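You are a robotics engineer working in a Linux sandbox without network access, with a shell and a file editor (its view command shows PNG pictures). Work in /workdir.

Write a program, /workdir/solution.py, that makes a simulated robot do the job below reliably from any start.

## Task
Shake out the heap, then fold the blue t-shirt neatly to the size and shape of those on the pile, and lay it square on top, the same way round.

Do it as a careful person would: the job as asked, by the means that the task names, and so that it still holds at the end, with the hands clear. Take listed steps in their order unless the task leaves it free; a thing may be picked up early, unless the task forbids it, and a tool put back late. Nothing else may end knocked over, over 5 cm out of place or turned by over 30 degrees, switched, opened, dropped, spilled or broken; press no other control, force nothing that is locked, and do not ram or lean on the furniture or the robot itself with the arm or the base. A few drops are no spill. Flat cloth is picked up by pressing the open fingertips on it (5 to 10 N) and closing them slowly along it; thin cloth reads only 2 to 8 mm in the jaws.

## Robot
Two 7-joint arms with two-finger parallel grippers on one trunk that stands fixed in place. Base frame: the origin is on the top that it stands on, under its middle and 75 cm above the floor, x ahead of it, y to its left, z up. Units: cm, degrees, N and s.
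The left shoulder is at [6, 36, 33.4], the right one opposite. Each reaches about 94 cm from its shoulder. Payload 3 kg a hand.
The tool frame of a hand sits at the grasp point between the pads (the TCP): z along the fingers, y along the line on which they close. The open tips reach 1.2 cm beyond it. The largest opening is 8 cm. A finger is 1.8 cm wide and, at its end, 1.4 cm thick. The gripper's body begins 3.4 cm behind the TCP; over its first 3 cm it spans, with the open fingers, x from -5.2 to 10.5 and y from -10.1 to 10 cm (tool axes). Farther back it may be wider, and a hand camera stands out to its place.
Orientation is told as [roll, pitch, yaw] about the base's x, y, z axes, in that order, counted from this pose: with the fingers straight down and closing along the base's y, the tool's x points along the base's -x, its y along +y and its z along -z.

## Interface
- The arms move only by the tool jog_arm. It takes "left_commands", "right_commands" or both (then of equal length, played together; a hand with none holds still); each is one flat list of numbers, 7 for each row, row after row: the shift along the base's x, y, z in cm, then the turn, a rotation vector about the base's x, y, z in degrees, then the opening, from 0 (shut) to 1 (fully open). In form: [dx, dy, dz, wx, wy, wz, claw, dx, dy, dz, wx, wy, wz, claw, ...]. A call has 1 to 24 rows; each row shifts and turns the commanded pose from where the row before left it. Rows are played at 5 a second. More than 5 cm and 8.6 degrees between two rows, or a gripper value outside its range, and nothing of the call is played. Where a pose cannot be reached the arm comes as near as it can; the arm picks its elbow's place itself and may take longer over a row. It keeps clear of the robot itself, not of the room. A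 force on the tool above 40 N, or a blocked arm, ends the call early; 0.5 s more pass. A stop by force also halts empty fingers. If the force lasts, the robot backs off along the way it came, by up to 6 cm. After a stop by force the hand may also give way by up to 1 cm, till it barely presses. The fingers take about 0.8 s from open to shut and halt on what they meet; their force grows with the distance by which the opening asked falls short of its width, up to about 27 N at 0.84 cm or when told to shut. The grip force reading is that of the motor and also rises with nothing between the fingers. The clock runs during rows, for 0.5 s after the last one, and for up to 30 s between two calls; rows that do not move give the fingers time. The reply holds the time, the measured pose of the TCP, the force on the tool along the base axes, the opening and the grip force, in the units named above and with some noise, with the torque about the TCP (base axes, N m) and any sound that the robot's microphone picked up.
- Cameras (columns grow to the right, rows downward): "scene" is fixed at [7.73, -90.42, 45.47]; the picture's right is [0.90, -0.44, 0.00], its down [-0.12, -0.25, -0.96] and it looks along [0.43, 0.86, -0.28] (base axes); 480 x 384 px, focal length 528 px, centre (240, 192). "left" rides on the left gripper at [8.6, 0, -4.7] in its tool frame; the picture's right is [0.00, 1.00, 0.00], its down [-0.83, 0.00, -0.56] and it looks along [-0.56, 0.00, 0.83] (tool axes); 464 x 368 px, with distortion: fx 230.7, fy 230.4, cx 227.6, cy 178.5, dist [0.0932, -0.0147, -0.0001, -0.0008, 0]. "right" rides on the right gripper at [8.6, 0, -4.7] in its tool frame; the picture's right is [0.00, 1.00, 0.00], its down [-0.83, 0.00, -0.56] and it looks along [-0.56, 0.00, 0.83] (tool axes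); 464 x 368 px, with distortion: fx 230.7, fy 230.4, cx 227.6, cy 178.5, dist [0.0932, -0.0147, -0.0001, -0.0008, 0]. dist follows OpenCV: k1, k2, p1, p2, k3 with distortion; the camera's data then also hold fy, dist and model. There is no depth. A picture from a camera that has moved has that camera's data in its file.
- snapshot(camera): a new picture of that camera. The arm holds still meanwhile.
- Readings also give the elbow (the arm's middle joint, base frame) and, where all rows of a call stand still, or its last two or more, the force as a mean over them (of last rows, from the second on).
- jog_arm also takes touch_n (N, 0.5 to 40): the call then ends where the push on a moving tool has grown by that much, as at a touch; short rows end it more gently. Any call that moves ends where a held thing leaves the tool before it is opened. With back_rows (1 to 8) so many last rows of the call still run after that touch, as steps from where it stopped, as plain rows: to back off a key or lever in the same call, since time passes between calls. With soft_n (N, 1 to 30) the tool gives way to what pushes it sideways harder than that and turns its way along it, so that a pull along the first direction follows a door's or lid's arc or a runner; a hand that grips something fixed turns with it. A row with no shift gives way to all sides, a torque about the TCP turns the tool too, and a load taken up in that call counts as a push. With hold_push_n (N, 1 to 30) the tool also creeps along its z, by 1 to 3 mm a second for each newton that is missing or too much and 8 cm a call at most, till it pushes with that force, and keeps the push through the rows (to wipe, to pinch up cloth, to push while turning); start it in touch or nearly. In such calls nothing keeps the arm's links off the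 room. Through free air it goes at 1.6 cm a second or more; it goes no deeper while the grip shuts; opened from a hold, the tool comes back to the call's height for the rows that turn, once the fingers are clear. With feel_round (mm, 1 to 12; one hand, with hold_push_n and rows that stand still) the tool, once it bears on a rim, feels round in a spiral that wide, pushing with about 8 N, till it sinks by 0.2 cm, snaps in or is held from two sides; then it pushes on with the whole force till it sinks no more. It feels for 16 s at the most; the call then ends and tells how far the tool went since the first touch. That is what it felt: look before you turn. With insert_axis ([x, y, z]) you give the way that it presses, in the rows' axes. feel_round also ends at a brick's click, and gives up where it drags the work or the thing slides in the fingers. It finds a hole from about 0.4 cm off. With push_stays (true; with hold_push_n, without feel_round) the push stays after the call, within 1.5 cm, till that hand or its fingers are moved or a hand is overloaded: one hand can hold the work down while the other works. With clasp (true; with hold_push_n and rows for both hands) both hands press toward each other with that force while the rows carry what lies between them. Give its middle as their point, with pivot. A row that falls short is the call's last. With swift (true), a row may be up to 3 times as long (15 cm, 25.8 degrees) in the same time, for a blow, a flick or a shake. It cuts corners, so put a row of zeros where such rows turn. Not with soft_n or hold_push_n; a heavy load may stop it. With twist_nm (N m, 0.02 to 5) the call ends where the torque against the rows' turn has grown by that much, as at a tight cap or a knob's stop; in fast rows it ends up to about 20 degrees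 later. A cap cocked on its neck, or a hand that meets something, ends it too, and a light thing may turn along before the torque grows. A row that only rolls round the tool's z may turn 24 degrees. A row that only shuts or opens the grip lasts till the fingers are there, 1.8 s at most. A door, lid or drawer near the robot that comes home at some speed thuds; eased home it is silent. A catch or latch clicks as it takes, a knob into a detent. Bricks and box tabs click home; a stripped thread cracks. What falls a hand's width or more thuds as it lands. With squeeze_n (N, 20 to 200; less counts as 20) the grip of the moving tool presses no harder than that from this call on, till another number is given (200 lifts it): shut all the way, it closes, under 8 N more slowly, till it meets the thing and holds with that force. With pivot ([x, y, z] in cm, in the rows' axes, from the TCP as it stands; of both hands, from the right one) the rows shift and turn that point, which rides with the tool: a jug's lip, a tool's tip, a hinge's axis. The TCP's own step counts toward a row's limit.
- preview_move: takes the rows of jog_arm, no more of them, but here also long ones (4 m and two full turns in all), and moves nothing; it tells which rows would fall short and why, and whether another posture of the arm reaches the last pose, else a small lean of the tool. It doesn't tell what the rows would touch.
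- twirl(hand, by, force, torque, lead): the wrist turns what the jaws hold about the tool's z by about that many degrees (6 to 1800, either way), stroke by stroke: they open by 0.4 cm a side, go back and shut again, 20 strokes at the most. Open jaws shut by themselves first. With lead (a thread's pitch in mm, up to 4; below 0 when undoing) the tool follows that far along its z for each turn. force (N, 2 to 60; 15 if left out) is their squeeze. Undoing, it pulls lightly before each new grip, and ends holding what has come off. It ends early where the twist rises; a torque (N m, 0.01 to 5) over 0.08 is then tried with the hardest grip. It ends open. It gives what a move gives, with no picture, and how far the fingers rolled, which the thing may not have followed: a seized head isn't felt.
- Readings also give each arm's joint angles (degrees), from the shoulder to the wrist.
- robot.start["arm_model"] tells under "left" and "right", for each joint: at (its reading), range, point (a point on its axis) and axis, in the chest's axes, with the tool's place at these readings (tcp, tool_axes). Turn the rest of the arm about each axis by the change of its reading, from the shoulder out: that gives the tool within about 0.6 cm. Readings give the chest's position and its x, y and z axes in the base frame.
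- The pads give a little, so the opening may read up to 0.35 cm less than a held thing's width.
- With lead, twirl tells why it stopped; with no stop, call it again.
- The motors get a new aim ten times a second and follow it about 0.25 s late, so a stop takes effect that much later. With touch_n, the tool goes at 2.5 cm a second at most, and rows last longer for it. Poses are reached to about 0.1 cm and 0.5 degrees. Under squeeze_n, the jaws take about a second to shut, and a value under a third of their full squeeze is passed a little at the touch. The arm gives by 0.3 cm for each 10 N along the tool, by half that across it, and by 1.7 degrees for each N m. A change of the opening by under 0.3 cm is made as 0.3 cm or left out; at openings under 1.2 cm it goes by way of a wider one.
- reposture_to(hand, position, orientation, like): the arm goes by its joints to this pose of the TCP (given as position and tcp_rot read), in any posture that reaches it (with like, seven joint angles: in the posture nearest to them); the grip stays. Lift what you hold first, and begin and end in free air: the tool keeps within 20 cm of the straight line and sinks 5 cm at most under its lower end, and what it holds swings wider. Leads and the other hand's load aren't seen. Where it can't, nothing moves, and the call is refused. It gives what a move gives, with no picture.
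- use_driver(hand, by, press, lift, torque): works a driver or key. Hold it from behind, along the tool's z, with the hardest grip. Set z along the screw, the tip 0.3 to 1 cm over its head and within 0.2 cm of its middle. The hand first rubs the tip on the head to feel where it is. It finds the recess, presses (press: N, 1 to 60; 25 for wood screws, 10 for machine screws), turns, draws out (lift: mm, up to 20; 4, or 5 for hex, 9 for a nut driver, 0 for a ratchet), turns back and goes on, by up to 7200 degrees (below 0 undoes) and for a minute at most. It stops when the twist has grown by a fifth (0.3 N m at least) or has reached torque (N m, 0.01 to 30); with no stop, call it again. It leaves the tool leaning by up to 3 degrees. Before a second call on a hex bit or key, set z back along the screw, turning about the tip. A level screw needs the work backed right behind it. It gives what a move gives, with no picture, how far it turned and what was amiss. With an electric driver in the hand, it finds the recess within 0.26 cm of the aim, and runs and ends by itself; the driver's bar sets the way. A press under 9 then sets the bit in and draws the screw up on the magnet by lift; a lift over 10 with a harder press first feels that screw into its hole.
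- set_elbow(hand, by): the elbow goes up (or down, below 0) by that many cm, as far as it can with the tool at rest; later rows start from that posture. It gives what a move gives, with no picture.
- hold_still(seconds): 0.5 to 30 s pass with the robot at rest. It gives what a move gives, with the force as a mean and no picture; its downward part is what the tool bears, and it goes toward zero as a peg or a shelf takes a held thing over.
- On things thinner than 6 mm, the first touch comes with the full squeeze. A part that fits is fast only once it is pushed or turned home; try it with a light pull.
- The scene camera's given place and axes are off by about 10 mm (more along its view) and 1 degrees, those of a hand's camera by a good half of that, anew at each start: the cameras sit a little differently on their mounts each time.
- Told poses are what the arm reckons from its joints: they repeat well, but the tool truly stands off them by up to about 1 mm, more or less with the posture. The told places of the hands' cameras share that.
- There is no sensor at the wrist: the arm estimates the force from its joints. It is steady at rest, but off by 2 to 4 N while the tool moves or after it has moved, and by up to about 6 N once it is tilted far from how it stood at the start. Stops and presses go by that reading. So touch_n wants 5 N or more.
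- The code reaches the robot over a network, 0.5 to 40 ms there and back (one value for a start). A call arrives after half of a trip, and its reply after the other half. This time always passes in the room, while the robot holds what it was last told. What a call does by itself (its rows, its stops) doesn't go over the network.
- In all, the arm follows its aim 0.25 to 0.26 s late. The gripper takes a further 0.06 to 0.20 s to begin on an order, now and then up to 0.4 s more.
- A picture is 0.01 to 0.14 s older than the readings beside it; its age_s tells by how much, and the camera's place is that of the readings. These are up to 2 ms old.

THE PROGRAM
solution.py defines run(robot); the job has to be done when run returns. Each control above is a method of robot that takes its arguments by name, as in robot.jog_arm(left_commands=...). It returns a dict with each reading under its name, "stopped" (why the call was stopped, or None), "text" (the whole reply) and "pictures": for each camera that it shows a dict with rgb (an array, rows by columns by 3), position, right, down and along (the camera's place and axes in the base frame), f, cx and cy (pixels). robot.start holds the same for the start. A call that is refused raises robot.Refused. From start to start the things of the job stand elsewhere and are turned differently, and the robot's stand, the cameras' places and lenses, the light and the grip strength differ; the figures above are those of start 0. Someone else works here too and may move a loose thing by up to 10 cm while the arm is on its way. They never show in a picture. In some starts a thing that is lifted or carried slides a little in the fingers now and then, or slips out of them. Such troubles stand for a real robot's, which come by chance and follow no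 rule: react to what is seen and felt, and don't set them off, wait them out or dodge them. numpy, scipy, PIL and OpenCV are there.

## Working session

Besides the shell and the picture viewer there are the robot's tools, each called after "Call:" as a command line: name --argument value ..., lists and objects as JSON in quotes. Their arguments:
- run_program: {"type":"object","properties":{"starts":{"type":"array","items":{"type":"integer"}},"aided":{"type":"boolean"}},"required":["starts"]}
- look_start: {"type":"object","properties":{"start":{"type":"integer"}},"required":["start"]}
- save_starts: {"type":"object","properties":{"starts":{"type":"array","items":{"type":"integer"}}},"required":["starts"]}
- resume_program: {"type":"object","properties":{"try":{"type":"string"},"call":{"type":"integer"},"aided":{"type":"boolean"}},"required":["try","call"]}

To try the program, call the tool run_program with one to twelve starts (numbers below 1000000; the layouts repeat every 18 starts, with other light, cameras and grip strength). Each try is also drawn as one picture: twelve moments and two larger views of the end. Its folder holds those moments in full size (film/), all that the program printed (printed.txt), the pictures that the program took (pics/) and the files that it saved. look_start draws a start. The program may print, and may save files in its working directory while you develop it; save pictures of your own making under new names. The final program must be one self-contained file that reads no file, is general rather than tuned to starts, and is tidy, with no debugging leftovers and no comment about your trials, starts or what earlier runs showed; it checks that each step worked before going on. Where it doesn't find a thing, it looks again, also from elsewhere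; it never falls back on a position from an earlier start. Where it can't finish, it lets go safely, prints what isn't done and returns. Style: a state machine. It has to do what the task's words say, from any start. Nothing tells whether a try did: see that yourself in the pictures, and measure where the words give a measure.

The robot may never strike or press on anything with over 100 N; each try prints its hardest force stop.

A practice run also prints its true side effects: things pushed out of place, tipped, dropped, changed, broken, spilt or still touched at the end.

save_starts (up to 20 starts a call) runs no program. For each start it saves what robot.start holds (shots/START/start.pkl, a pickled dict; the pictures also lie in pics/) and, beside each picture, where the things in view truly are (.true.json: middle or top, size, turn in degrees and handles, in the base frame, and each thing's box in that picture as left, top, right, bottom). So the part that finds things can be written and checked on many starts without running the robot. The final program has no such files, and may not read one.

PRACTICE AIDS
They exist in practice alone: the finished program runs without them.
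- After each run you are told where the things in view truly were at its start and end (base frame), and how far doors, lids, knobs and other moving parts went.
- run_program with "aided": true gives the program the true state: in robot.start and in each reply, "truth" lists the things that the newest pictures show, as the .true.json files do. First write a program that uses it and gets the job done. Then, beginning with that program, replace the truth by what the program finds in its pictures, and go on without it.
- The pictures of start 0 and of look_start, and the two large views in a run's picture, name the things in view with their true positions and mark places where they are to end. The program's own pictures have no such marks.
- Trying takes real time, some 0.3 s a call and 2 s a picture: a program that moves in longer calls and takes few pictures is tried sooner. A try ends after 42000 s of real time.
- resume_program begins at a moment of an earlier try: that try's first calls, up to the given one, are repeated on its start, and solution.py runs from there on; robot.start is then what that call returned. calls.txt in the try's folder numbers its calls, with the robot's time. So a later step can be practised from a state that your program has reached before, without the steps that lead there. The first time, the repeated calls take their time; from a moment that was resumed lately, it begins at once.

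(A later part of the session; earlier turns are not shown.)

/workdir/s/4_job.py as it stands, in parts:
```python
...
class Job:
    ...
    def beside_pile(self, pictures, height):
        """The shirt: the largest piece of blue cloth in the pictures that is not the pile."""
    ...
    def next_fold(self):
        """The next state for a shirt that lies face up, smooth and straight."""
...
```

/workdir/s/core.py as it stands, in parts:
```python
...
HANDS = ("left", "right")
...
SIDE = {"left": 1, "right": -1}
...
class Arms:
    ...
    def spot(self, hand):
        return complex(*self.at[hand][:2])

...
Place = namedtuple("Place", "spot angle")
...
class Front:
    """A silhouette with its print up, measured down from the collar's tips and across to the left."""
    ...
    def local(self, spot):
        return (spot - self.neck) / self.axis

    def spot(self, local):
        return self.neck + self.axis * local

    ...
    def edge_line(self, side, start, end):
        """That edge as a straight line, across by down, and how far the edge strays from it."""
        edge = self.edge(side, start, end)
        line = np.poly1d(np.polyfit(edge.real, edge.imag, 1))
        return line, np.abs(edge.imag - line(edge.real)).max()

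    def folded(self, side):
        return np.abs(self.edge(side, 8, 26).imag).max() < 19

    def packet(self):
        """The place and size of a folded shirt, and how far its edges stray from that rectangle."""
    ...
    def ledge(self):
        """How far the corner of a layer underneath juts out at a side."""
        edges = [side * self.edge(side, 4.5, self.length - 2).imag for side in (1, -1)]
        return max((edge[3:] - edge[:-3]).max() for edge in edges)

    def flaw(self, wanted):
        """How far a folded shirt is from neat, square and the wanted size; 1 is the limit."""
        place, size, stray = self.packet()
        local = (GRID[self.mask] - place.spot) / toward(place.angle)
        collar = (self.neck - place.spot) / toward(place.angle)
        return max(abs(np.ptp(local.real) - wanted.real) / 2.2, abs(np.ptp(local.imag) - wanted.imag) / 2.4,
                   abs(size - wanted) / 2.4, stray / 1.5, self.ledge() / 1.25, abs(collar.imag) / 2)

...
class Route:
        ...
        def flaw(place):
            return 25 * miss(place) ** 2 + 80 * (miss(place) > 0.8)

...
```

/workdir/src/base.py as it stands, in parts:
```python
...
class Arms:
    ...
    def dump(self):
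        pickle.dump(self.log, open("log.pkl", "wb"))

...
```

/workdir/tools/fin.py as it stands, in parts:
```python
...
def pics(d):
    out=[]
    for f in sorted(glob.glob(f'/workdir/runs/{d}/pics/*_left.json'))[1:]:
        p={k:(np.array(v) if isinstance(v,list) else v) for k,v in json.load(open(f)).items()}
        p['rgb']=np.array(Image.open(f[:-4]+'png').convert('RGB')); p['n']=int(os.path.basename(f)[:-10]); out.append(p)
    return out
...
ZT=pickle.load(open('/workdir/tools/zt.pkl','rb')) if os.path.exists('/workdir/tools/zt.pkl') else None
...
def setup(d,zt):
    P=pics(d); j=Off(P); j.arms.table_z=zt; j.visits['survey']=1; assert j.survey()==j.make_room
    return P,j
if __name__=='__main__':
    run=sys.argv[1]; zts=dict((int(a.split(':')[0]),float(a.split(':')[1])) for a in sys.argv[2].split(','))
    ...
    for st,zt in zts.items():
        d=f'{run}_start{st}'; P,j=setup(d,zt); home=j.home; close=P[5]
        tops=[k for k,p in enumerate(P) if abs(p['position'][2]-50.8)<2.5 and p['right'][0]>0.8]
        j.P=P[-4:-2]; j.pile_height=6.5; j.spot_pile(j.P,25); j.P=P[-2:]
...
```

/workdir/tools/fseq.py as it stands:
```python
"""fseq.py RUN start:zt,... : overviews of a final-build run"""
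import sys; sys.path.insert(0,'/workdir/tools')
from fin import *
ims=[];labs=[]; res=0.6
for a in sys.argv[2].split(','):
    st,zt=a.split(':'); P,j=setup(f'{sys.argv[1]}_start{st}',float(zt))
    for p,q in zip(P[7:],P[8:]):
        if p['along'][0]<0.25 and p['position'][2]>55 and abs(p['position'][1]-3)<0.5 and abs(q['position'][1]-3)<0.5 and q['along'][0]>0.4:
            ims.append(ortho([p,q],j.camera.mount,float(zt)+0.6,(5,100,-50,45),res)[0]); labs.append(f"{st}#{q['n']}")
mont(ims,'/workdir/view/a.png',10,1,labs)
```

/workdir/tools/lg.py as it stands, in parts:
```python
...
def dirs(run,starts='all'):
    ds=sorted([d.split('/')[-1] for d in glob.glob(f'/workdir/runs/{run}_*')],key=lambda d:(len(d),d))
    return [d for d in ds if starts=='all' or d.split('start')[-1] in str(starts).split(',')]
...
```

Call:
run_program --starts '[186,187,189,192,194,196,198,199,200,201,209,215]' --aided false

```text
start 186: the program ran to its end; ended at 452 s after 267 calls; force stops 0; side effects: none; picture: runs/041_start186/film.png
truly, at the start (base frame, cm): blue t-shirt middle [41.2, -31.9, 5.2], its own corners (two of the hem, then the upper outer ends) [[48.5, -37.5, 0.0], [46.4, -35.2, 0.0], [50.9, -29.0, 2.4], [49.7, -29.5, 0.0]], the middle of its top edge [38.5, -30.3, 8.6], 10% lying open
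truly, at the end (base frame, cm): blue t-shirt middle [74.8, 29.0, 5.0], its own corners (two of the hem, then the upper outer ends) [[63.1, 32.1, 4.7], [68.0, 35.6, 5.2], [69.9, 36.8, 5.0], [67.0, 31.2, 4.5]], the middle of its top edge [58.5, 37.8, 4.0], 30% lying open

start 187: the program ran to its end; ended at 1544 s after 793 calls; force stops 0; side effects: none; picture: runs/041_start187/film.png
truly, at the start (base frame, cm): blue t-shirt middle [49.0, -18.4, 4.8], its own corners (two of the hem, then the upper outer ends) [[57.6, -21.6, -0.4], [54.9, -20.0, -0.4], [57.3, -12.8, 2.0], [56.3, -13.6, -0.5]], the middle of its top edge [45.9, -17.7, 8.1], 10% lying open
truly, at the end (base frame, cm): blue t-shirt middle [63.9, 59.7, 4.6], its own corners (two of the hem, then the upper outer ends) [[51.2, 56.5, 4.2], [52.5, 67.8, 3.8], [57.5, 68.1, 3.8], [56.3, 57.4, 3.9]], the middle of its top edge [45.1, 61.6, 3.6], 30% lying open
The step 'spread' went wrong (the right hand holds no cloth); looking again.
The step 'spread' went wrong (the right hand holds no cloth); looking again.
The step 'spread' went wrong (the right hand holds no cloth); looking again.
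The step 'spread' went wrong (the left hand holds no cloth); looking again.

start 189: the program ran to its end; ended at 778 s after 450 calls; force stops 0; side effects: none; picture: runs/041_start189/film.png
truly, at the start (base frame, cm): blue t-shirt middle [36.6, -38.3, 4.1], its own corners (two of the hem, then the upper outer ends) [[45.9, -39.9, 0.2], [35.1, -39.9, -0.1], [47.6, -28.2, 0.9], [41.8, -45.9, -0.2]], the middle of its top edge [26.8, -32.4, 0.2], 12% lying open
truly, at the end (base frame, cm): blue t-shirt middle [82.3, 23.7, 4.8], its own corners (two of the hem, then the upper outer ends) [[72.6, 25.0, 5.1], [75.3, 32.5, 4.3], [78.4, 32.6, 5.1], [72.9, 27.6, 4.1]], the middle of its top edge [67.0, 33.5, 3.8], 29% lying open
Not done: the last check (the pile is not to be seen).

start 192: the program ran to its end; ended at 689 s after 406 calls; force stops 0; side effects: none; picture: runs/041_start192/film.png
truly, at the start (base frame, cm): blue t-shirt middle [41.3, -27.6, 3.8], its own corners (two of the hem, then the upper outer ends) [[31.9, -27.3, -0.1], [42.6, -25.8, -0.4], [31.8, -39.2, 0.6], [35.2, -20.8, -0.5]], the middle of its top edge [51.8, -32.1, -0.1], 12% lying open
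truly, at the end (base frame, cm): blue t-shirt middle [84.4, 36.2, 4.6], its own corners (two of the hem, then the upper outer ends) [[73.1, 31.9, 4.1], [75.3, 41.0, 3.9], [78.2, 36.9, 4.1], [74.7, 30.2, 4.7]], the middle of its top edge [65.2, 36.7, 3.5], 31% lying open
The step 'shake' went wrong (stopped in row 4 (right hand): the held thing left the tool; the commanded pose is now the measured one); looking again.
The step 'fold_side' went wrong (stopped in row 17 (right hand): the arm was blocked (arm near the robot's body); the commanded pose is now the measured one); looking again.

start 194: the program ran to its end; ended at 390 s after 230 calls; force stops 0; side effects: none; picture: runs/041_start194/film.png
truly, at the start (base frame, cm): blue t-shirt middle [51.2, -16.8, 5.2], its own corners (two of the hem, then the upper outer ends) [[60.0, -19.2, 0.0], [57.2, -17.9, 0.0], [59.0, -10.4, 2.4], [58.1, -11.4, 0.0]], the middle of its top edge [48.1, -16.3, 8.6], 10% lying open
truly, at the end (base frame, cm): blue t-shirt middle [65.2, 57.1, 5.0], its own corners (two of the hem, then the upper outer ends) [[53.2, 53.1, 5.5], [52.1, 57.8, 5.4], [56.4, 58.4, 4.8], [58.1, 56.1, 4.3]], the middle of its top edge [48.3, 53.3, 4.0], 28% lying open

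start 196: the program ran to its end; ended at 579 s after 337 calls; force stops 0; side effects: none; picture: runs/041_start196/film.png
truly, at the start (base frame, cm): blue t-shirt middle [48.9, -17.1, 5.1], its own corners (two of the hem, then the upper outer ends) [[57.8, -19.5, -0.1], [55.0, -18.1, -0.2], [56.7, -10.7, 2.3], [55.8, -11.6, -0.2]], the middle of its top edge [45.8, -16.6, 8.4], 10% lying open
truly, at the end (base frame, cm): blue t-shirt middle [54.6, 57.9, 4.8], its own corners (two of the hem, then the upper outer ends) [[41.7, 52.5, 4.4], [42.7, 59.9, 4.6], [46.4, 63.9, 4.8], [48.1, 57.6, 5.3]], the middle of its top edge [36.5, 59.0, 3.8], 30% lying open; folded blue t-shirt middle [53.0, 57.7, 0.6], turned 85.0 degrees
The step 'shake' went wrong (stopped in row 13 (right hand): the held thing left the tool; the commanded pose is now the measured one); looking again.
The step 'spread' went wrong (the right hand holds no cloth); looking again.
The step 'fold_side' went wrong (stopped in row 17 (right hand): the arm was blocked (arm near the robot's body); the commanded pose is now the measured one); looking again.

start 198: the program ran to its end; ended at 1041 s after 552 calls; force stops 1, the hardest at 46 N; side effects: none; picture: runs/041_start198/film.png
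truly, at the start (base frame, cm): blue t-shirt middle [44.9, -18.4, 4.0], its own corners (two of the hem, then the upper outer ends) [[35.6, -20.3, 0.1], [45.7, -16.4, -0.2], [38.4, -31.9, 0.8], [37.3, -13.3, -0.3]], the middle of its top edge [56.2, -20.3, 0.1], 12% lying open
truly, at the end (base frame, cm): blue t-shirt middle [58.9, 54.9, 4.8], its own corners (two of the hem, then the upper outer ends) [[46.4, 53.4, 4.6], [48.1, 56.9, 4.7], [51.4, 56.7, 4.7], [49.1, 49.3, 4.5]], the middle of its top edge [40.8, 54.9, 3.7], 28% lying open; folded blue t-shirt middle [57.6, 55.7, 2.6], turned 86.0 degrees
The step 'shake' went wrong (stopped in row 14 (right hand): the held thing left the tool; the commanded pose is now the measured one); looking again.
The step 'shake' went wrong (stopped in row 13 (right hand): the held thing left the tool; the commanded pose is now the measured one); looking again.
The step 'spread' went wrong (stopped in row 1 (left hand): the held thing left the tool; the commanded pose is now the measured one); looking again.
The step 'spread' went wrong (stopped in row 1 (right hand): the held thing left the tool; the commanded pose is now the measured one); looking again.
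The step 'lay_flat' went wrong (stopped in row 3 (right hand): the held thing left the tool; the commanded pose is now the measured one); looking again.

start 199: the program ran to its end; ended at 702 s after 394 calls; force stops 0; side effects: none; picture: runs/041_start199/film.png
truly, at the start (base frame, cm): blue t-shirt middle [49.2, -16.3, 3.6], its own corners (two of the hem, then the upper outer ends) [[58.2, -13.4, -0.3], [48.6, -18.4, -0.6], [54.1, -2.2, 0.4], [57.3, -20.6, -0.7]], the middle of its top edge [37.8, -15.7, -0.3], 12% lying open
truly, at the end (base frame, cm): blue t-shirt middle [56.1, 66.2, 4.3], its own corners (two of the hem, then the upper outer ends) [[43.6, 63.7, 4.0], [44.3, 67.3, 4.7], [48.5, 67.9, 5.3], [49.1, 67.3, 4.1]], the middle of its top edge [37.5, 65.4, 3.3], 29% lying open; folded blue t-shirt middle [54.4, 65.9, 2.2], turned 94.0 degrees
The step 'spread' went wrong (the right hand holds no cloth); looking again.
The step 'fold_side' went wrong (stopped in row 17 (right hand): the arm was blocked (arm near the robot's body); the commanded pose is now the measured one); looking again.

start 200: the program ran to its end; ended at 511 s after 306 calls; force stops 0; side effects: none; picture: runs/041_start200/film.png
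truly, at the start (base frame, cm): blue t-shirt middle [69.5, -29.2, 4.2], its own corners (two of the hem, then the upper outer ends) [[61.9, -34.7, 0.3], [69.5, -27.0, 0.0], [69.1, -44.1, 1.0], [60.5, -27.6, -0.1]], the middle of its top edge [80.6, -26.3, 0.3], 12% lying open; folded blue t-shirt middle [59.7, 33.6, 2.8], turned 141.0 degrees; folded blue t-shirt middle [58.8, 34.3, 0.7], turned 139.0 degrees
truly, at the end (base frame, cm): blue t-shirt middle [61.2, 34.0, 5.2], its own corners (two of the hem, then the upper outer ends) [[57.9, 21.5, 4.7], [54.5, 27.8, 4.1], [52.4, 30.0, 5.5], [60.7, 24.6, 5.5]], the middle of its top edge [49.5, 18.8, 3.9], 29% lying open
The step 'fold_side' went wrong (stopped in row 17 (right hand): the arm was blocked (arm near the robot's body); the commanded pose is now the measured one); looking again.

start 201: the program ran to its end; ended at 2020 s after 988 calls; force stops 0; side effects: none; picture: runs/041_start201/film.png
truly, at the start (base frame, cm): blue t-shirt middle [53.1, -15.0, 3.7], its own corners (two of the hem, then the upper outer ends) [[62.0, -11.9, -0.3], [52.5, -17.1, -0.6], [57.7, -0.8, 0.4], [61.3, -19.1, -0.6]], the middle of its top edge [41.7, -14.6, -0.2], 12% lying open
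truly, at the end (base frame, cm): blue t-shirt middle [47.4, -5.1, 0.9], its own corners (two of the hem, then the upper outer ends) [[77.8, -30.8, -0.5], [48.9, -12.8, -0.6], [21.5, 6.1, -0.6], [45.3, -4.1, -0.6]], the middle of its top edge [31.0, 12.5, -0.5], 32% lying open; folded blue t-shirt middle [52.5, 53.3, 2.2], turned 102.0 degrees; folded blue t-shirt middle [51.7, 54.3, 0.2], turned 100.0 degrees
The step 'lay_flat' went wrong (the left hand holds no cloth); looking again.
The step 'lay_flat' went wrong (the left hand holds no cloth); looking again.
Not done: the shirt does not lie folded on the pile (the step 'spread' did not succeed).

start 209: the program ran to its end; ended at 785 s after 442 calls; force stops 0; side effects: none; picture: runs/041_start209/film.png
truly, at the start (base frame, cm): blue t-shirt middle [36.4, -35.2, 5.3], its own corners (two of the hem, then the upper outer ends) [[43.4, -41.2, 0.1], [41.4, -38.8, 0.1], [46.2, -32.8, 2.5], [45.0, -33.3, 0.1]], the middle of its top edge [33.8, -33.5, 8.7], 10% lying open; folded blue t-shirt middle [77.2, 23.0, 2.9], turned 94.0 degrees; folded blue t-shirt middle [77.0, 23.9, 0.9], turned 91.0 degrees
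truly, at the end (base frame, cm): blue t-shirt middle [79.8, 22.3, 5.1], its own corners (two of the hem, then the upper outer ends) [[68.8, 21.7, 5.1], [69.9, 26.1, 5.2], [72.3, 24.8, 4.7], [74.0, 20.1, 4.9]], the middle of its top edge [61.3, 23.5, 4.1], 30% lying open

start 215: the program ran to its end; ended at 496 s after 300 calls; force stops 1, the hardest at 40 N; side effects: none; picture: runs/041_start215/film.png
truly, at the start (base frame, cm): blue t-shirt middle [51.0, -20.7, 4.7], its own corners (two of the hem, then the upper outer ends) [[43.5, -15.4, -0.5], [45.7, -17.6, -0.5], [41.5, -24.1, 1.9], [42.7, -23.5, -0.5]], the middle of its top edge [53.8, -22.1, 8.1], 10% lying open
truly, at the end (base frame, cm): blue t-shirt middle [81.8, 49.0, 4.6], its own corners (two of the hem, then the upper outer ends) [[69.9, 46.9, 4.3], [72.2, 57.5, 3.8], [74.9, 56.8, 4.7], [70.6, 44.5, 4.8]], the middle of its top edge [63.8, 54.0, 3.6], 30% lying open
```

```bash
cd /tmp; python3 /workdir/tools/fseq.py 041 201:-0.6
```

```text
(no output)
```

View /workdir/view/a.png

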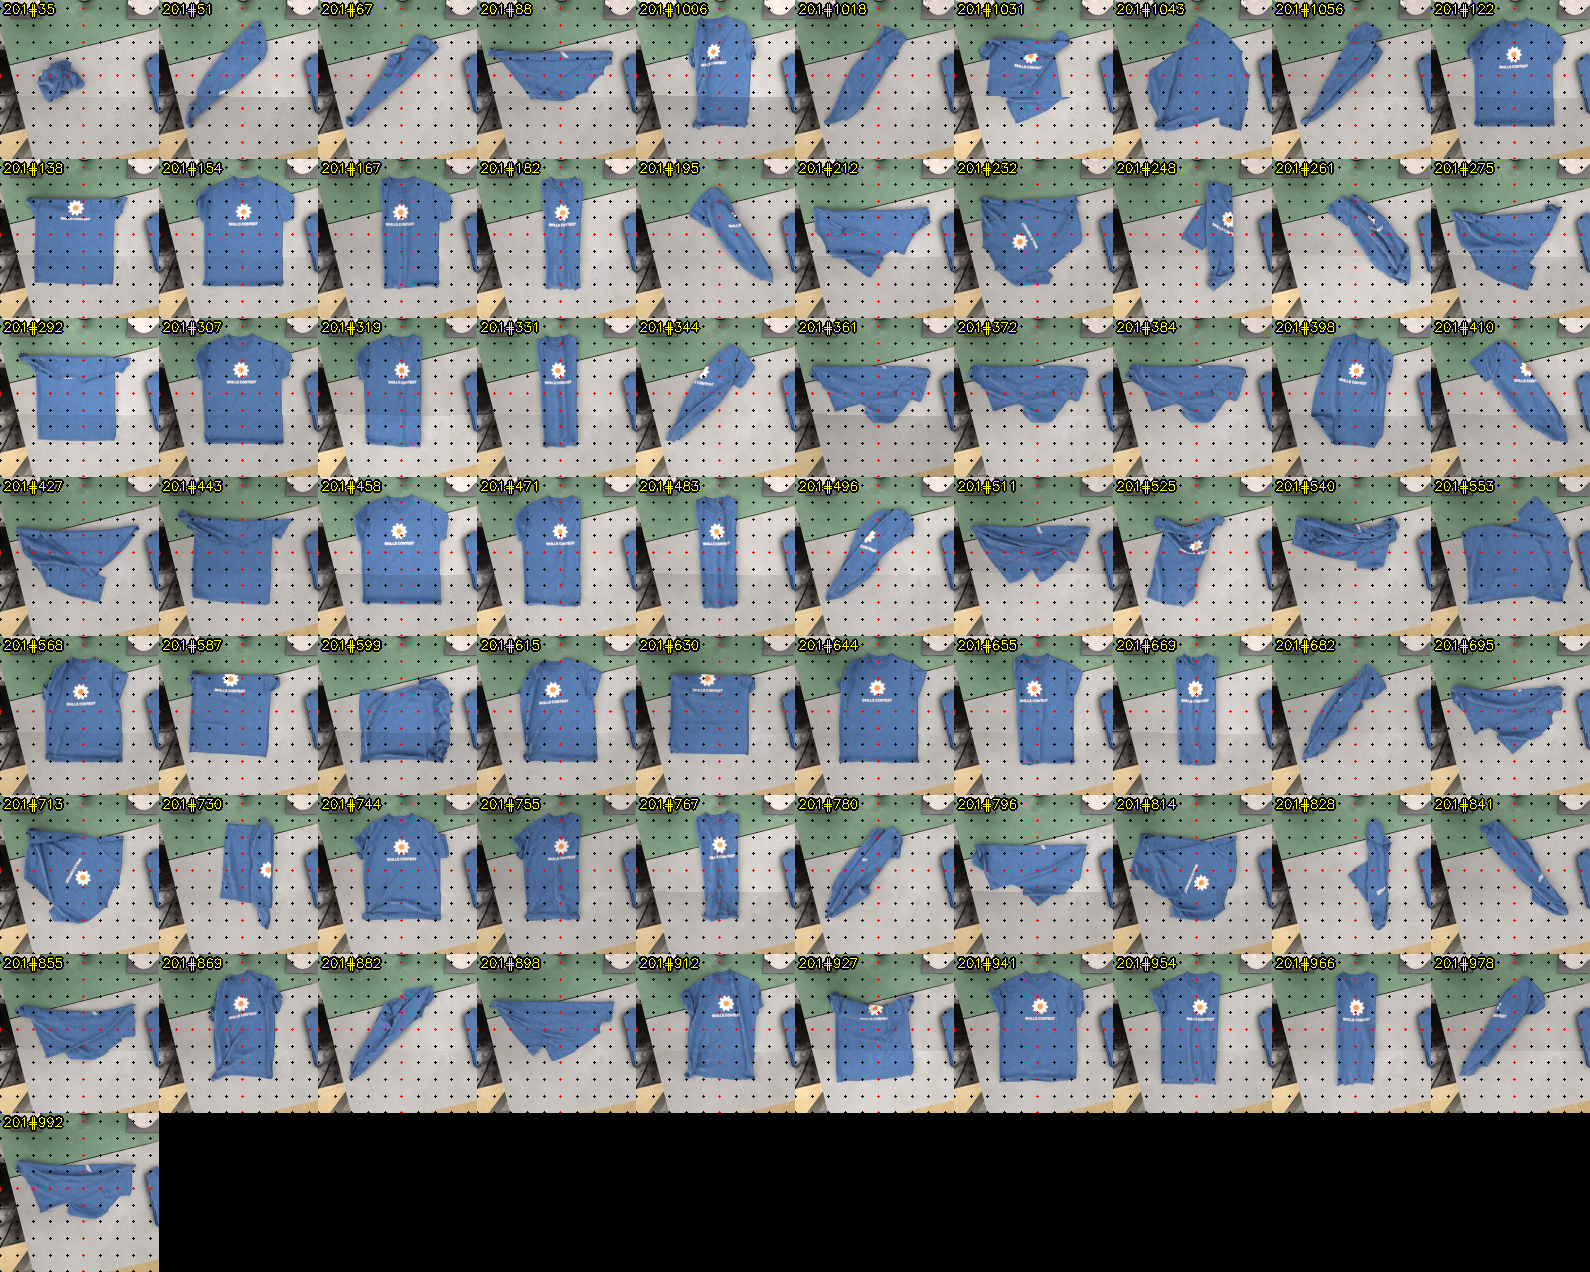

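```bash
cd /workdir; grep -h "blocked" runs/0[23]*/notes.txt | grep -v TROUBLE | sed 's/ re=[0-9]*//' | cut -c1-330 | tail -12; grep -c "near the robot" runs/03*/notes.txt | grep -v ":0"
```

```text
look n=5S dt=0.8 t=214.5 real=3 l[64,-2,42,-9,-14,-1] err=30.0/9 F=[0,0,1] o=7.98/0 q=[30,47,1,33,7,111,24] r[70,9,14,86,0,22] err=64.9/86 F=[2,2,-1] o=8.00/0 q=[16,51,23,78,2,43,-58] STOP stopped in row 1 (left hand): the arm was blocked (arm near the other arm); the commanded pose is now the measured one
  #135 jog n=17S dt=4.7 t=228 l[80.0,12.5,1.6][0,2,-180] F=[-2,0,1] o=0.40 q=[9,68,14,59,-16,52,-155] r[18.7,11.8,2.0][0,0,0] F=[2,0,-1] o=0.40 q=[-56,-40,138,131,57,30,35] STOP stopped in row 17 (right hand): the arm was blocked (arm near the robot's body); the commanded pose is now the
```

```bash
cd /tmp; sed -i "s|for f in sorted(glob.glob(f'/workdir/runs/{d}/pics/\*_left.json'))\[1:\]:|for f in sorted(glob.glob(f'/workdir/runs/{d}/pics/*_left.json'),key=lambda f:(len(f),f))[1:]:|" /workdir/tools/fin.py; cat > /workdir/tools/why.py <<'E'
"""why.py RUN start:zt,... : measures of every face-up state of a final-build run"""
import sys; sys.path.insert(0,'/workdir/tools')
from fin import *
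for a in sys.argv[2].split(','):
    st,zt=a.split(':'); P,j=setup(f'{sys.argv[1]}_start{st}',float(zt)); j.pile=Place(complex(min(j.pile.spot.real,70),max(52,j.pile.spot.imag)),0); last=None
    for p,q in zip(P[7:],P[8:]):
        if p['along'][0]<0.25 and p['position'][2]>55 and abs(p['position'][1]-3)<0.5 and abs(q['position'][1]-3)<0.5 and q['along'][0]>0.4:
            s=j.beside_pile([p,q],0.6)
            if not s or not s.print or abs(s.print.angle)>15 or s.area>2100 or s.print.spot.real>50: continue
            f=Front(s.mask,s.print)
            if f.length>60 and f.folded(1) and f.folded(-1):
                L={k:f.edge_line(k,7,f.length-4) for k in (1,-1)}; j.front=f; r=j.next_fold()
                print(st,q['n'],'strip len %.1f'%f.length,'w',[round(float(L[1][0](d)-L[-1][0](d)),1) for d in (6,37.7,f.length)],'stray',rr([L[1][1],L[-1][1]]),'neck',rr(f.neck),r and r.__name__)
            elif f.length<42:
                s=j.beside_pile([p,q],1.5); f=Front(s.mask,s.print)
                if last is None or abs(last-f.neck)>0.3: print(st,q['n'],'   packet',rr(f.packet()),'ledge %.1f flaw %.2f'%(f.ledge(),f.flaw(j.size)))
                last=f.neck
E
echo 186:0,187:-0.4,189:-0.1,192:-0.4,194:0,196:-0.2,198:-0.2,199:-0.6,200:0,201:-0.6,209:0.1,215:-0.5 > z41; python3 /workdir/tools/why.py 041 $(cat z41)
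```

```text
186 182 strip len 68.5 w [28.4, 25.5, 22.7] stray [0.4, 0.6] neck (14.2, -1.3) fold_bottom
186 195    packet [[(34.5, -1.1), 3.3], (36.7, 27.9), 0.5] ledge 0.3 flaw 0.48
187 136 strip len 67.9 w [25.8, 23.6, 21.4] stray [0.5, 0.4] neck (13.8, 0.5) None
187 435 strip len 64.3 w [26.6, 23.3, 20.5] stray [0.6, 0.8] neck (16.1, 0.0) None
187 748 strip len 67.3 w [26.6, 24.9, 23.4] stray [0.7, 0.4] neck (13.9, -0.5) fold_bottom
187 759    packet [[(34.3, -0.9), 1.4], (36.4, 27.0), 0.9] ledge 0.9 flaw 0.72
189 396 strip len 67.6 w [27.4, 24.9, 22.5] stray [0.4, 0.5] neck (15.7, 2.1) fold_bottom
189 408    packet [[(36.4, 1.2), 1.1], (36.7, 27.3), 1.2] ledge 0.3 flaw 0.78
192 329 strip len 66.7 w [27.7, 25.3, 23.0] stray [0.4, 0.4] neck (14.3, -1.8) fold_bottom
192 341    packet [[(35.1, -2.4), -0.8], (37.3, 27.8), 1.0] ledge 0.6 flaw 0.68
194 153 strip len 68.2 w [26.5, 24.0, 21.6] stray [0.5, 0.5] neck (13.8, -0.9) fold_bottom
194 166    packet [[(34.2, -0.1), 1.5], (36.4, 27.3), 1.4] ledge 1.2 flaw 0.96
196 243 strip len 68.5 w [29.0, 26.6, 24.3] stray [0.5, 0.4] neck (14.2, -2.1) fold_bottom
196 255    packet [[(35.0, -1.8), 3.4], (37.0, 29.1), 1.4] ledge 0.6 flaw 0.95
198 255    packet [[(49.5, -4.0), 9.1], (31.9, 36.9), 15.5] ledge 0.3 flaw 17.50
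198 474 strip len 68.5 w [26.1, 24.2, 22.4] stray [0.4, 0.3] neck (14.4, 1.5) fold_bottom
198 486    packet [[(35.4, 1.3), -2.2], (36.4, 26.5), 1.0] ledge 0.6 flaw 0.70
199 319 strip len 68.5 w [26.6, 25.0, 23.4] stray [0.3, 0.5] neck (13.5, -0.5) fold_bottom
199 331    packet [[(33.5, -0.5), 2.9], (37.0, 27.5), 1.0] ledge 0.3 flaw 0.69
200 193 strip len 68.5 w [27.2, 24.3, 21.5] stray [0.5, 0.5] neck (13.5, 0.8) fold_bottom
200 205    packet [[(35.0, 0.1), -0.7], (37.3, 27.3), 0.9] ledge 0.6 flaw 0.62
201 182 strip len 67.6 w [24.6, 22.1, 19.7] stray [0.6, 0.4] neck (15.4, 1.1) None
201 331 strip len 67.6 w [24.2, 22.1, 20.1] stray [0.4, 0.5] neck (14.7, -2.2) None
201 483 strip len 67.6 w [24.3, 22.4, 20.6] stray [0.6, 0.6] neck (15.9, -2.3) None
201 669 strip len 66.7 w [24.7, 23.4, 22.3] stray [0.3, 0.4] neck (15.5, -0.7) None
201 767 strip len 64.6 w [25.0, 21.8, 19.1] stray [0.5, 1.9] neck (14.8, -2.0) None
201 966 strip len 66.7 w [24.7, 23.4, 22.2] stray [0.5, 0.4] neck (15.2, -0.1) None
209 383 strip len 68.8 w [27.9, 25.4, 22.8] stray [0.4, 0.3] neck (13.4, 0.9) fold_bottom
209 395    packet [[(34.1, 0.5), -0.8], (37.6, 28.2), 1.5] ledge 0.3 flaw 1.01
215 193 strip len 65.8 w [27.6, 24.9, 22.4] stray [0.4, 0.8] neck (15.2, -0.2) fold_bottom
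215 206    packet [[(36.4, -1.0), 2.2], (37.0, 28.0), 1.4] ledge 0.6 flaw 0.95
```

```bash
cd /workdir; f=$(grep -l "near the robot" runs/0[23]*/notes.txt); echo $f; grep -B7 "jog.*near the robot" $f | grep -v snap | sed 's/ re=[0-9]*//; s/ F=[^ ]*//g' | cut -c1-230; echo; echo "right hand near grips in 039:"; for d in runs/039_*; do grep -A7 "STATE fold_side.*grips={'left'" $d/notes.txt | grep -E "n=1[5-9]S|n=2[0-4]S" | sed 's/.* r\[/r[/; s/ F=[^ ]*//' | head -1; done; echo left; for d in runs/039_*; do grep -A7 "STATE fold_side.*grips={'right'" $d/notes.txt | grep -E "n=1[5-9]S|n=2[0-4]S" | sed 's/.* l\[/l[/; s/ r\[.*//; s/ F=[^ ]*//' | head -1; done
```

```text
runs/028_start81/notes.txt
  #129 jog n=2S dt=2.7 t=211 l[46.9,3.0,58.0][0,-4,0] o=7.95 q=[26,-5,13,89,-1,93,39] r[39.0,-45.1,40.0][0,0,20] o=7.95 q=[-15,-39,0,145,-1,75,-35]
STATE fold_side after #131 t=211 grips={'left': (79.2, 13.9), 'right': (19.4, 13.2)} pile=[(76.8, 47.2), -15.7]
  #132 jog n=9S dt=4.3 t=216 l[79.2,13.9,11.5][0,0,-179] o=3.96 q=[8,55,14,67,-13,60,-156] r[19.4,13.2,11.5][0,0,1] o=3.96 q=[-46,-29,123,133,41,38,46]
  #133 jog n=3 dt=1.1 t=217 l[79.2,13.9,1.6][0,0,-180] o=3.96 q=[9,66,13,62,-15,53,-156] r[19.4,13.2,1.6][0,0,1] o=3.96 q=[-58,-42,139,128,57,31,35]
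  #134 jog n=6H dt=6.5 t=223 l[79.5,13.8,1.0][0,0,-180] o=0.43 q=[9,68,13,60,-15,54,-157] r[19.4,13.2,1.0][0,0,0] o=0.40 q=[-59,-42,140,128,59,30,34]
  #135 jog n=17S dt=4.7 t=228 l[80.0,12.5,1.6][0,2,-180] o=0.40 q=[9,68,14,59,-16,52,-155] r[18.7,11.8,2.0][0,0,0] o=0.40 q=[-56,-40,138,131,57,30,35] STOP stopped in row 17 (right hand): the arm was blocked (arm near the robot's 

right hand near grips in 039:
r[19.3,12.5,0.9][0,0,-1] o=0.46 q=[98,33,-18,132,31,19,54]
r[20.0,12.3,1.5][0,0,0] o=0.27 q=[94,32,-17,133,26,19,55]
r[17.9,13.5,1.1][0,0,-1] o=0.42 q=[-59,-41,142,128,55,30,40]
r[19.3,9.7,1.5][0,0,3] o=0.32 q=[-55,-40,137,134,62,30,28]
r[18.4,12.8,1.6][0,0,-1] o=0.32 q=[-57,-41,139,129,57,31,38]
r[21.0,14.5,0.9][-1,0,-2] o=0.50 q=[91,34,-15,128,24,21,58]
r[18.3,15.8,1.0][0,0,-4] o=0.40 q=[96,35,-16,127,25,22,63]
r[18.4,14.3,1.6][0,0,-3] o=0.52 q=[96,32,-16,130,26,21,61]
r[19.2,13.1,0.8][0,0,-1] o=0.32 q=[93,33,-14,131,25,19,59]
left
l[19.5,-13.8,0.8][0,0,2] o=0.36 q=[50,35,21,129,-33,21,100]
l[20.0,-14.1,1.5][0,0,2] o=0.34 q=[36,39,33,127,-48,28,110]
l[19.6,-9.0,1.4][0,0,-2] o=0.36 q=[54,28,14,139,-27,15,91]
l[18.9,-12.6,1.1][0,0,2] o=0.32 q=[48,34,22,132,-36,20,103]
l[17.9,-10.1,1.7][0,0,-1] o=0.38 q=[54,29,17,138,-29,16,96]
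l[19.1,-13.4,1.8][0,0,2] o=0.48 q=[55,32,16,131,-25,20,95]
l[21.0,-12.0,1.0][0,0,0] o=0.65 q=[81,31,-6,133,11,17,65]
l[18.7,-10.7,0.9][0,0,-1] o=0.52 q=[38,35,30,134,-48,23,108]
l[19.0,-11.7,1.7][0,0,0] o=0.52 q=[58,30,13,135,-22,17,91]
l[19.6,-10.7,1.6][0,0,1] o=0.46 q=[96,30,-18,136,30,18,52]
l[19.9,-12.0,1.0][0,0,2] o=0.46 q=[36,37,32,130,-48,25,109]
```

```bash
cd /workdir; for d in runs/039_* runs/034_*; do grep -A4 "STATE fold_side.*grips={'left'" $d/notes.txt | grep -v snap | sed 's/ re=[0-9]*//; s/ F=[^ ]*//g; s/ l\[.* r\[/ r[/; s/ pile=.*//; s/ o=[^ ]*//' | head -4 | cut -c1-210; done | head -48
```

```text
STATE fold_side after #89 t=150 grips={'left': (77.5, 11.4), 'right': (20.1, 12.4)}
  #90 jog n=9S dt=4.3 t=154 r[20.1,12.4,11.0][0,0,-1] q=[-38,-39,114,133,55,44,38]
  #91 rep n=0 dt=5.0 t=159 r[20.1,12.5,11.1][0,0,-1] q=[103,18,-28,136,17,29,63]
  #92 jog n=6 dt=1.7 t=161 r[20.1,12.4,1.0][0,0,-1] q=[94,32,-16,132,28,18,54]
STATE fold_side after #241 t=452 grips={'left': (78.5, 11.9), 'right': (20.8, 12.3)}
  #242 jog n=9S dt=4.6 t=457 r[20.8,12.4,11.7][0,0,0] q=[-37,-39,112,132,56,45,36]
  #243 rep n=0 dt=4.5 t=461 r[20.8,12.3,11.7][0,0,0] q=[98,16,-23,136,13,30,64]
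  #244 jog n=6 dt=1.8 t=463 r[20.8,12.3,1.7][0,0,0] q=[91,31,-15,133,25,19,56]
STATE fold_side after #108 t=191 grips={'left': (79.1, 12.2), 'right': (21.2, 17.0)}
  #109 jog n=9S dt=5.6 t=197 r[21.1,17.0,11.6][0,0,-5] q=[-48,-38,122,124,48,45,47]
  #110 rep n=0 dt=5.2 t=202 r[21.2,17.0,11.6][0,0,-5] q=[98,22,-23,127,15,34,68]
  #111 jog n=6 dt=1.7 t=204 r[21.2,17.0,1.6][0,0,-5] q=[91,36,-15,123,22,24,63]
STATE fold_side after #184 t=356 grips={'left': (77.4, 12.3), 'right': (18.7, 13.5)}
  #185 jog n=9S dt=3.9 t=359 r[18.8,13.4,11.1][0,0,-2] q=[-43,-32,121,132,45,39,46]
  #186 reposture_to REFUSED it found no way there; nothing moved
  #187 jog n=6 dt=1.7 t=361 r[18.8,13.5,1.1][0,0,-1] q=[-60,-41,142,128,57,30,37]
STATE fold_side after #97 t=169 grips={'left': (78.2, 12.2), 'right': (20.1, 9.7)}
  #98 jog n=9S dt=3.9 t=173 r[20.0,9.6,11.6][0,0,2] q=[-31,-41,108,137,59,47,31]
  #99 reposture_to REFUSED it found no way there; nothing moved
  #100 jog n=6 dt=1.9 t=175 r[20.2,9.7,1.5][0,0,3] q=[-56,-40,137,133,62,30,27]
STATE fold_side after #148 t=263 grips={'left': (78.9, 12.4), 'right': (19.7, 15.9)}
  #149 jog n=9S dt=4.3 t=267 r[19.6,15.9,11.8][0,0,-4] q=[26,28,48,128,-35,38,103]
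  #150 jog n=6 dt=1.8 t=269 r[19.7,15.8,1.8][0,0,-3] q=[37,40,34,124,-47,30,110]
  #151 jog n=8H dt=7.7 t=277 r[19.8,15.9,1.3][0,0,-3] q=[37,41,33,124,-48,29,111]
STATE fold_side after #151 t=282 grips={'left': (78.7, 11.1), 'right': (19.1, 12.7)}
  #152 jog n=9S dt=4.7 t=287 r[19.1,12.7,11.8][0,0,-2] q=[-35,-38,112,133,54,45,40]
  #153 reposture_to REFUSED it found no way there; nothing moved
  #154 jog n=6 dt=1.8 t=288 r[19.1,12.7,1.8][0,0,-1] q=[-57,-41,139,129,57,31,37]
STATE fold_side after #316 t=626 grips={'left': (78.6, 12.5), 'right': (21.8, 14.5)}
  #317 jog n=9S dt=4.4 t=631 r[21.8,14.5,11.2][0,0,-2] q=[-43,-40,117,128,53,46,39]
  #318 rep n=0 dt=4.7 t=636 r[21.8,14.5,11.2][0,0,-2] q=[96,20,-22,131,15,32,64]
  #319 jog n=6 dt=2.5 t=638 r[21.8,14.5,1.2][0,0,-2] q=[90,34,-14,128,22,20,59]
STATE fold_side after #158 t=295 grips={'left': (78.0, 11.6), 'right': (19.1, 15.8)}
  #159 jog n=9S dt=5.9 t=301 r[19.0,15.7,11.1][0,0,-4] q=[-42,-38,119,127,51,44,46]
  #160 rep n=0 dt=4.7 t=306 r[19.1,15.8,11.2][0,0,-4] q=[100,20,-23,130,15,32,69]
  #161 jog n=6 dt=1.8 t=307 r[19.0,15.8,1.1][0,0,-4] q=[93,34,-14,127,23,21,64]
STATE fold_side after #130 t=222 grips={'left': (77.5, 11.4), 'right': (19.1, 14.2)}
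  #131 jog n=9S dt=4.1 t=226 r[19.1,14.2,11.8][0,0,-3] q=[-44,-32,122,131,43,40,48]
  #132 rep n=0 dt=4.9 t=231 r[19.1,14.2,11.9][0,0,-3] q=[101,17,-24,134,14,31,69]
  #133 jog n=6 dt=1.8 t=233 r[19.0,14.1,1.8][0,0,-3] q=[93,32,-15,130,23,20,62]
STATE fold_side after #188 t=363 grips={'left': (77.3, 14.9), 'right': (20.1, 16.0)}
  #189 jog n=9S dt=3.9 t=367 r[20.1,15.9,11.7][0,0,-1] q=[-43,-39,118,126,50,46,43]
  #190 rep n=0 dt=4.7 t=372 r[20.2,15.9,11.9][0,0,-1] q=[100,20,-24,129,15,33,65]
  #191 jog n=6 dt=1.7 t=373 r[20.1,16.0,1.9][0,0,-1] q=[93,34,-16,126,23,22,60]
STATE fold_side after #104 t=157 grips={'left': (78.1, 11.7), 'right': (20.0, 13.0)}
  #105 jog n=9S dt=4.3 t=162 r[20.0,13.0,11.1][0,0,-2] q=[-39,-39,115,131,54,45,39]
  #106 rep n=0 dt=4.7 t=166 r[20.0,13.0,11.2][0,0,-1] q=[99,17,-24,135,14,30,65]
  #107 jog n=6 dt=1.7 t=168 r[20.0,13.0,1.1][0,0,-1] q=[91,32,-14,132,24,18,58]
```

```bash
cd /tmp; cat > /workdir/tools/bulge.py <<'E'
"""where each side fold's edge ends against the planned line"""
import sys; sys.path.insert(0,'/workdir/tools')
from fin import *
from multiprocessing import Pool
def one(a):
    run,st,zt=a; P,j=setup(f'{run}_start{st}',zt); j.pile=Place(complex(min(j.pile.spot.real,70),max(52,j.pile.spot.imag)),0); prev=None; out=[]
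    import coredev; coredev.TAPER=2.2 if run=='041' else 1.7; j.visits['lay_flat']=9
    for p,q in zip(P[7:],P[8:]):
        if p['along'][0]<0.25 and p['position'][2]>55 and abs(p['position'][1]-3)<0.5 and abs(q['position'][1]-3)<0.5 and q['along'][0]>0.4:
            s=j.beside_pile([p,q],0.6)
            if not s or not s.print or abs(s.print.angle)>15: prev=None; continue
            f=j.front=Front(s.mask,s.print)
            if prev and f.length>60 and f.folded(prev[0]):
                side,g,f0=prev; L=f.edge_line(side,7,f.length-4)[0]; near,far=sorted(g.values(),key=np.real)
                r=[side*(L(f.local(x).real)-f.local(x).imag) for x in (near,far)]+[side*(L(f0.local(x).real)-f0.local(x).imag) for x in (near,far)]
                mv=[side*(f.neck-f0.neck).imag, side*(f.spot(f.length+1j*f.edge_line(-side,36,f.length-4)[0](f.length))-f0.spot(f0.length+1j*f0.edge_line(-side,36,f0.length-4)[0](f0.length))).imag]
                hw=np.subtract(*[f0.edge_line(k,36,f0.length-4)[0](55) for k in (1,-1)])
                out.append((run,st,q['n'],side,int(f0.folded(-side)),*np.round(r+mv+[hw],1)))
            r=j.next_fold(); prev=(SIDE[max(HANDS,key=lambda h:j.grips[h].real)],dict(j.grips),f) if r==j.fold_side else None
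    return out
if __name__=='__main__':
    A=[]
    for a in sys.argv[1:]:
        run,l=a.split('=')
        A+=[(run,int(x.split(':')[0]),float(x.split(':')[1])) for x in l.split(',')] if l else [(run,int(d[9:]),ZT[int(d[9:])]) for d in dirs(run)]
    R=sum(Pool(4).map(one,A),[]); pickle.dump(R,open('/tmp/bulge.pkl','wb')); last=None
    print('side second | world near far | own near far | moved neck, other edge | width before')
    for r in R:
        print(('\n%s/%d '%r[:2] if r[1]!=last else '\n        ' if not r[4] else ' || ')+'%+d %d | %4.1f %4.1f | %4.1f %4.1f | %4.1f %4.1f | %4.1f'%r[3:],end=''); last=r[1]
E
echo 180:-0.3,181:-0.2,182:0,183:-0.1,184:-0.1,185:-0.7,188:-0.1,190:-0.5,191:-0.3,193:-0.7,195:-0.8,197:0.1 > z40; timeout 550 python3 /workdir/tools/bulge.py 039= 040=$(cat z40) 041=$(cat z41)
```

```text
side second | world near far | own near far | moved neck, other edge | width before

039/163 +1 0 |  0.9  0.2 |  0.2 -1.0 |  0.7  1.1 | 48.0 || -1 1 |  0.8  1.2 |  0.2 -0.5 |  0.5  0.7 | 35.1
        -1 0 |  1.3  0.1 | -0.1 -0.0 |  1.6  1.8 | 48.1 || +1 1 |  0.7  0.4 |  0.4  0.1 |  0.3  0.2 | 34.7
039/164 +1 0 |  0.8 -0.0 |  0.4 -1.5 |  0.3  1.4 | 48.6 || -1 1 |  1.3  1.3 |  0.4  0.4 |  0.9  0.5 | 35.4
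039/165 -1 0 |  1.3  0.5 |  0.5  0.6 |  0.8  0.8 | 48.2 || +1 1 |  1.0  0.4 | -0.1  0.1 |  1.2  0.7 | 35.8
039/166 +1 0 |  1.3  1.1 |  0.5  0.2 |  0.8  1.5 | 48.3 || -1 1 |  1.6  1.0 |  0.2  0.3 |  1.5  0.5 | 36.2
039/167 +1 0 |  1.5  1.3 |  0.2  0.9 |  1.4  0.5 | 46.7 || -1 1 |  1.1  0.3 | -0.7 -0.7 |  1.8  0.5 | 35.9
039/168 -1 0 |  1.8  0.7 |  0.3  0.4 |  1.5  1.7 | 48.8 || +1 1 |  0.9  0.1 | -0.5 -0.1 |  1.5 -0.4 | 35.9
039/169 -1 0 |  1.6  1.2 |  0.4  0.5 |  1.3  1.4 | 48.5 || +1 1 |  0.8  1.3 |  0.0  0.7 |  0.8 -0.5 | 36.5
039/171 -1 0 |  1.2  0.4 |  0.8 -0.5 |  0.4  1.7 | 48.1 || +1 1 | -0.9 -1.3 | -1.1 -2.0 |  0.2  0.4 | 35.3
039/172 -1 0 |  0.6  1.0 | -0.6  0.0 |  1.3  1.4 | 48.3 || +1 1 |  0.7  0.6 |  0.3 -0.4 |  0.3  0.6 | 36.2
039/174 -1 0 |  1.4  0.5 |  0.6  0.3 |  0.8  1.4 | 48.3 || +1 1 |  0.4  0.5 | -0.3  1.3 |  0.8  0.2 | 35.5
039/176 -1 0 |  0.2 -1.1 | -0.4 -1.1 |  0.7  0.9 | 47.0 || +1 1 | -0.3 -0.8 | -0.4 -1.2 |  0.1  0.1 | 33.7
039/178 +1 0 |  1.4  1.0 |  0.2 -0.4 |  1.2  1.7 | 47.2 || -1 1 |  0.7  0.1 | -0.8 -1.8 |  1.5  3.0 | 34.8
        -1 0 |  1.0  0.5 |  0.1  1.7 |  1.1  2.3 | 47.5 || +1 1 |  1.0  0.7 |  0.5 -0.1 |  0.6  0.5 | 33.9
040/180 -1 0 |  1.5  0.8 |  0.4 -0.4 |  1.1  1.8 | 48.6 || +1 1 |  1.3  1.2 |  0.5 -0.6 |  0.7 -0.4 | 35.9
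        -1 0 |  1.5  1.4 |  0.1  1.3 |  1.6  1.2 | 47.9 || +1 1 |  1.2  1.5 |  0.1 -0.1 |  1.0  0.6 | 36.3
040/181 -1 0 |  1.5  0.5 |  0.2 -1.0 |  1.3  2.6 | 47.8 || +1 1 |  0.9  0.7 | -0.0  1.2 |  1.1  0.6 | 34.7
040/182 -1 0 |  1.2  0.9 |  0.1 -0.2 |  1.1  2.0 | 48.6 || +1 1 |  1.1  0.1 |  0.2 -0.8 |  0.8  0.2 | 35.4
040/183 -1 0 |  0.9  0.4 | -0.4 -1.0 |  1.3  2.3 | 48.4 || +1 1 |  0.1 -0.0 | -0.2  1.2 |  0.5  0.3 | 34.6
040/184 -1 0 |  0.8  0.6 | -0.1  0.2 |  1.0  1.0 | 48.4 || +1 1 |  1.7  0.6 |  0.5 -1.5 |  1.1  1.0 | 35.7
040/185 -1 0 |  0.7  0.3 | -0.4 -0.1 |  1.1  2.1 | 48.0 || +1 1 |  0.9  1.2 | -0.1 -0.2 |  1.0  1.1 | 34.2
040/188 -1 0 |  1.3  0.9 |  0.2 -0.6 |  1.1  1.4 | 48.6 || +1 1 |  1.2  0.2 |  0.2  0.3 |  1.2  0.3 | 36.1
040/190 -1 0 |  0.9  0.4 |  0.3 -0.8 |  0.6  1.4 | 48.1 || +1 1 |  1.0  0.4 |  0.2 -0.6 |  0.8  0.1 | 35.4
040/191 -1 0 |  1.4  0.9 |  0.5 -0.8 |  0.8  2.9 | 48.8 || +1 1 |  0.3  0.8 | -0.1 -0.1 |  0.4  0.4 | 35.1
040/193 -1 0 |  1.5  1.2 |  0.5  0.5 |  1.0  2.1 | 48.6 || +1 1 |  1.7  0.6 |  0.5 -0.2 |  1.2 -0.1 | 36.1
040/195 -1 0 |  0.2 -0.4 | -0.4 -0.7 |  0.6  1.7 | 48.2 || +1 1 |  1.5 -0.2 |  0.8  0.6 |  0.8 -0.3 | 34.2
040/197 -1 0 |  1.8  0.7 | -0.0 -0.4 |  1.9  1.9 | 47.9 || +1 1 |  0.9  0.9 | -0.4  0.2 |  1.4  0.2 | 35.0
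041/186 +1 0 |  1.1  1.7 |  0.5  0.2 |  0.6  1.5 | 48.3 || -1 1 |  1.8  0.7 |  0.4 -1.3 |  1.3  0.9 | 35.8
041/187 -1 0 |  0.8  0.7 | -0.6  0.8 |  1.5  1.2 | 47.8 || +1 1 |  0.7  0.6 | -0.1 -0.3 |  0.7  1.0 | 34.4
        -1 0 |  0.9  0.6 | -0.5  0.5 |  1.4  0.6 | 47.0 || +1 1 |  0.8 -0.6 |  0.1 -0.6 |  0.7  1.3 | 34.3
        +1 0 |  0.1 -0.2 | -0.6 -0.4 |  0.8  2.2 | 47.6 || -1 1 |  1.5  0.3 |  0.5 -0.7 |  1.0 -0.7 | 33.6
041/189 -1 0 |  1.5  0.6 |  0.3 -0.7 |  1.2  1.9 | 47.8 || +1 1 |  1.1  0.3 |  0.5  0.4 |  0.7  0.5 | 34.3
041/192 +1 0 | -0.4 -0.9 | -0.6 -0.8 |  0.3  1.0 | 48.6 || -1 1 |  1.2  1.0 |  0.5 -0.1 |  0.8  0.5 | 34.0
041/194 -1 0 |  0.9  1.3 | -0.6  0.2 |  1.5  2.2 | 48.1 || +1 1 |  0.7  1.1 |  0.2 -0.6 |  0.4  1.7 | 34.6
041/196 +1 0 |  1.2  1.8 |  0.6  0.4 |  0.5  1.6 | 48.9 || -1 1 |  1.5  1.6 |  0.7  1.2 |  0.8  0.0 | 36.5
041/198 -1 0 |  1.1  0.8 |  0.3  0.8 |  0.9  0.9 | 48.0 || +1 1 |  0.8  0.6 | -0.2 -0.2 |  1.0 -0.3 | 35.2
041/199 -1 0 |  0.6  0.5 | -0.2 -0.4 |  0.8  1.4 | 48.1 || +1 1 |  0.3  1.4 |  0.3  0.6 | -0.1  0.3 | 35.1
041/200 -1 0 |  1.5  1.2 |  0.1 -0.4 |  1.4  2.1 | 48.5 || +1 1 |  0.7 -0.6 | -0.1  0.1 |  0.9  0.9 | 35.5
041/201 -1 0 |  1.4  1.1 | -0.0  0.4 |  1.5  1.8 | 47.4 || +1 1 |  0.9  0.9 | -0.6 -1.6 |  1.3  1.6 | 33.6
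        +1 0 |  1.1  0.4 | -0.3 -0.6 |  1.4  1.3 | 47.3 || -1 1 |  1.2  1.0 | -0.5 -0.1 |  1.7  1.2 | 33.6
        +1 0 |  1.0  1.3 | -0.4 -0.3 |  1.3  1.4 | 47.0 || -1 1 |  1.2  1.6 | -0.5  0.1 |  1.8  1.5 | 34.2
        -1 0 |  2.3  1.0 |  0.4  0.6 |  2.1  1.6 | 47.5 || +1 1 |  0.7  1.6 |  0.0  0.6 |  0.7 -0.3 | 33.5
        +1 0 | -0.3 -0.4 | -0.7 -2.9 |  0.2  1.5 | 45.6 || -1 1 |  0.4 -2.3 | -0.5 -1.9 |  1.1 -0.3 | 31.9 || -1 1 |  0.9  1.9 | -0.7  0.2 |  1.7  0.3 | 33.4
041/209 -1 0 |  1.1  1.2 | -0.4 -0.4 |  1.5  2.3 | 49.0 || +1 1 |  1.4  0.8 |  0.6 -0.9 |  0.7  0.8 | 35.6
041/215 -1 0 |  1.7  1.1 |  0.5 -1.6 |  0.9  1.9 | 46.6 || +1 1 |  0.5 -0.5 |  0.2 -0.1 |  0.4  0.2 | 34.8
```

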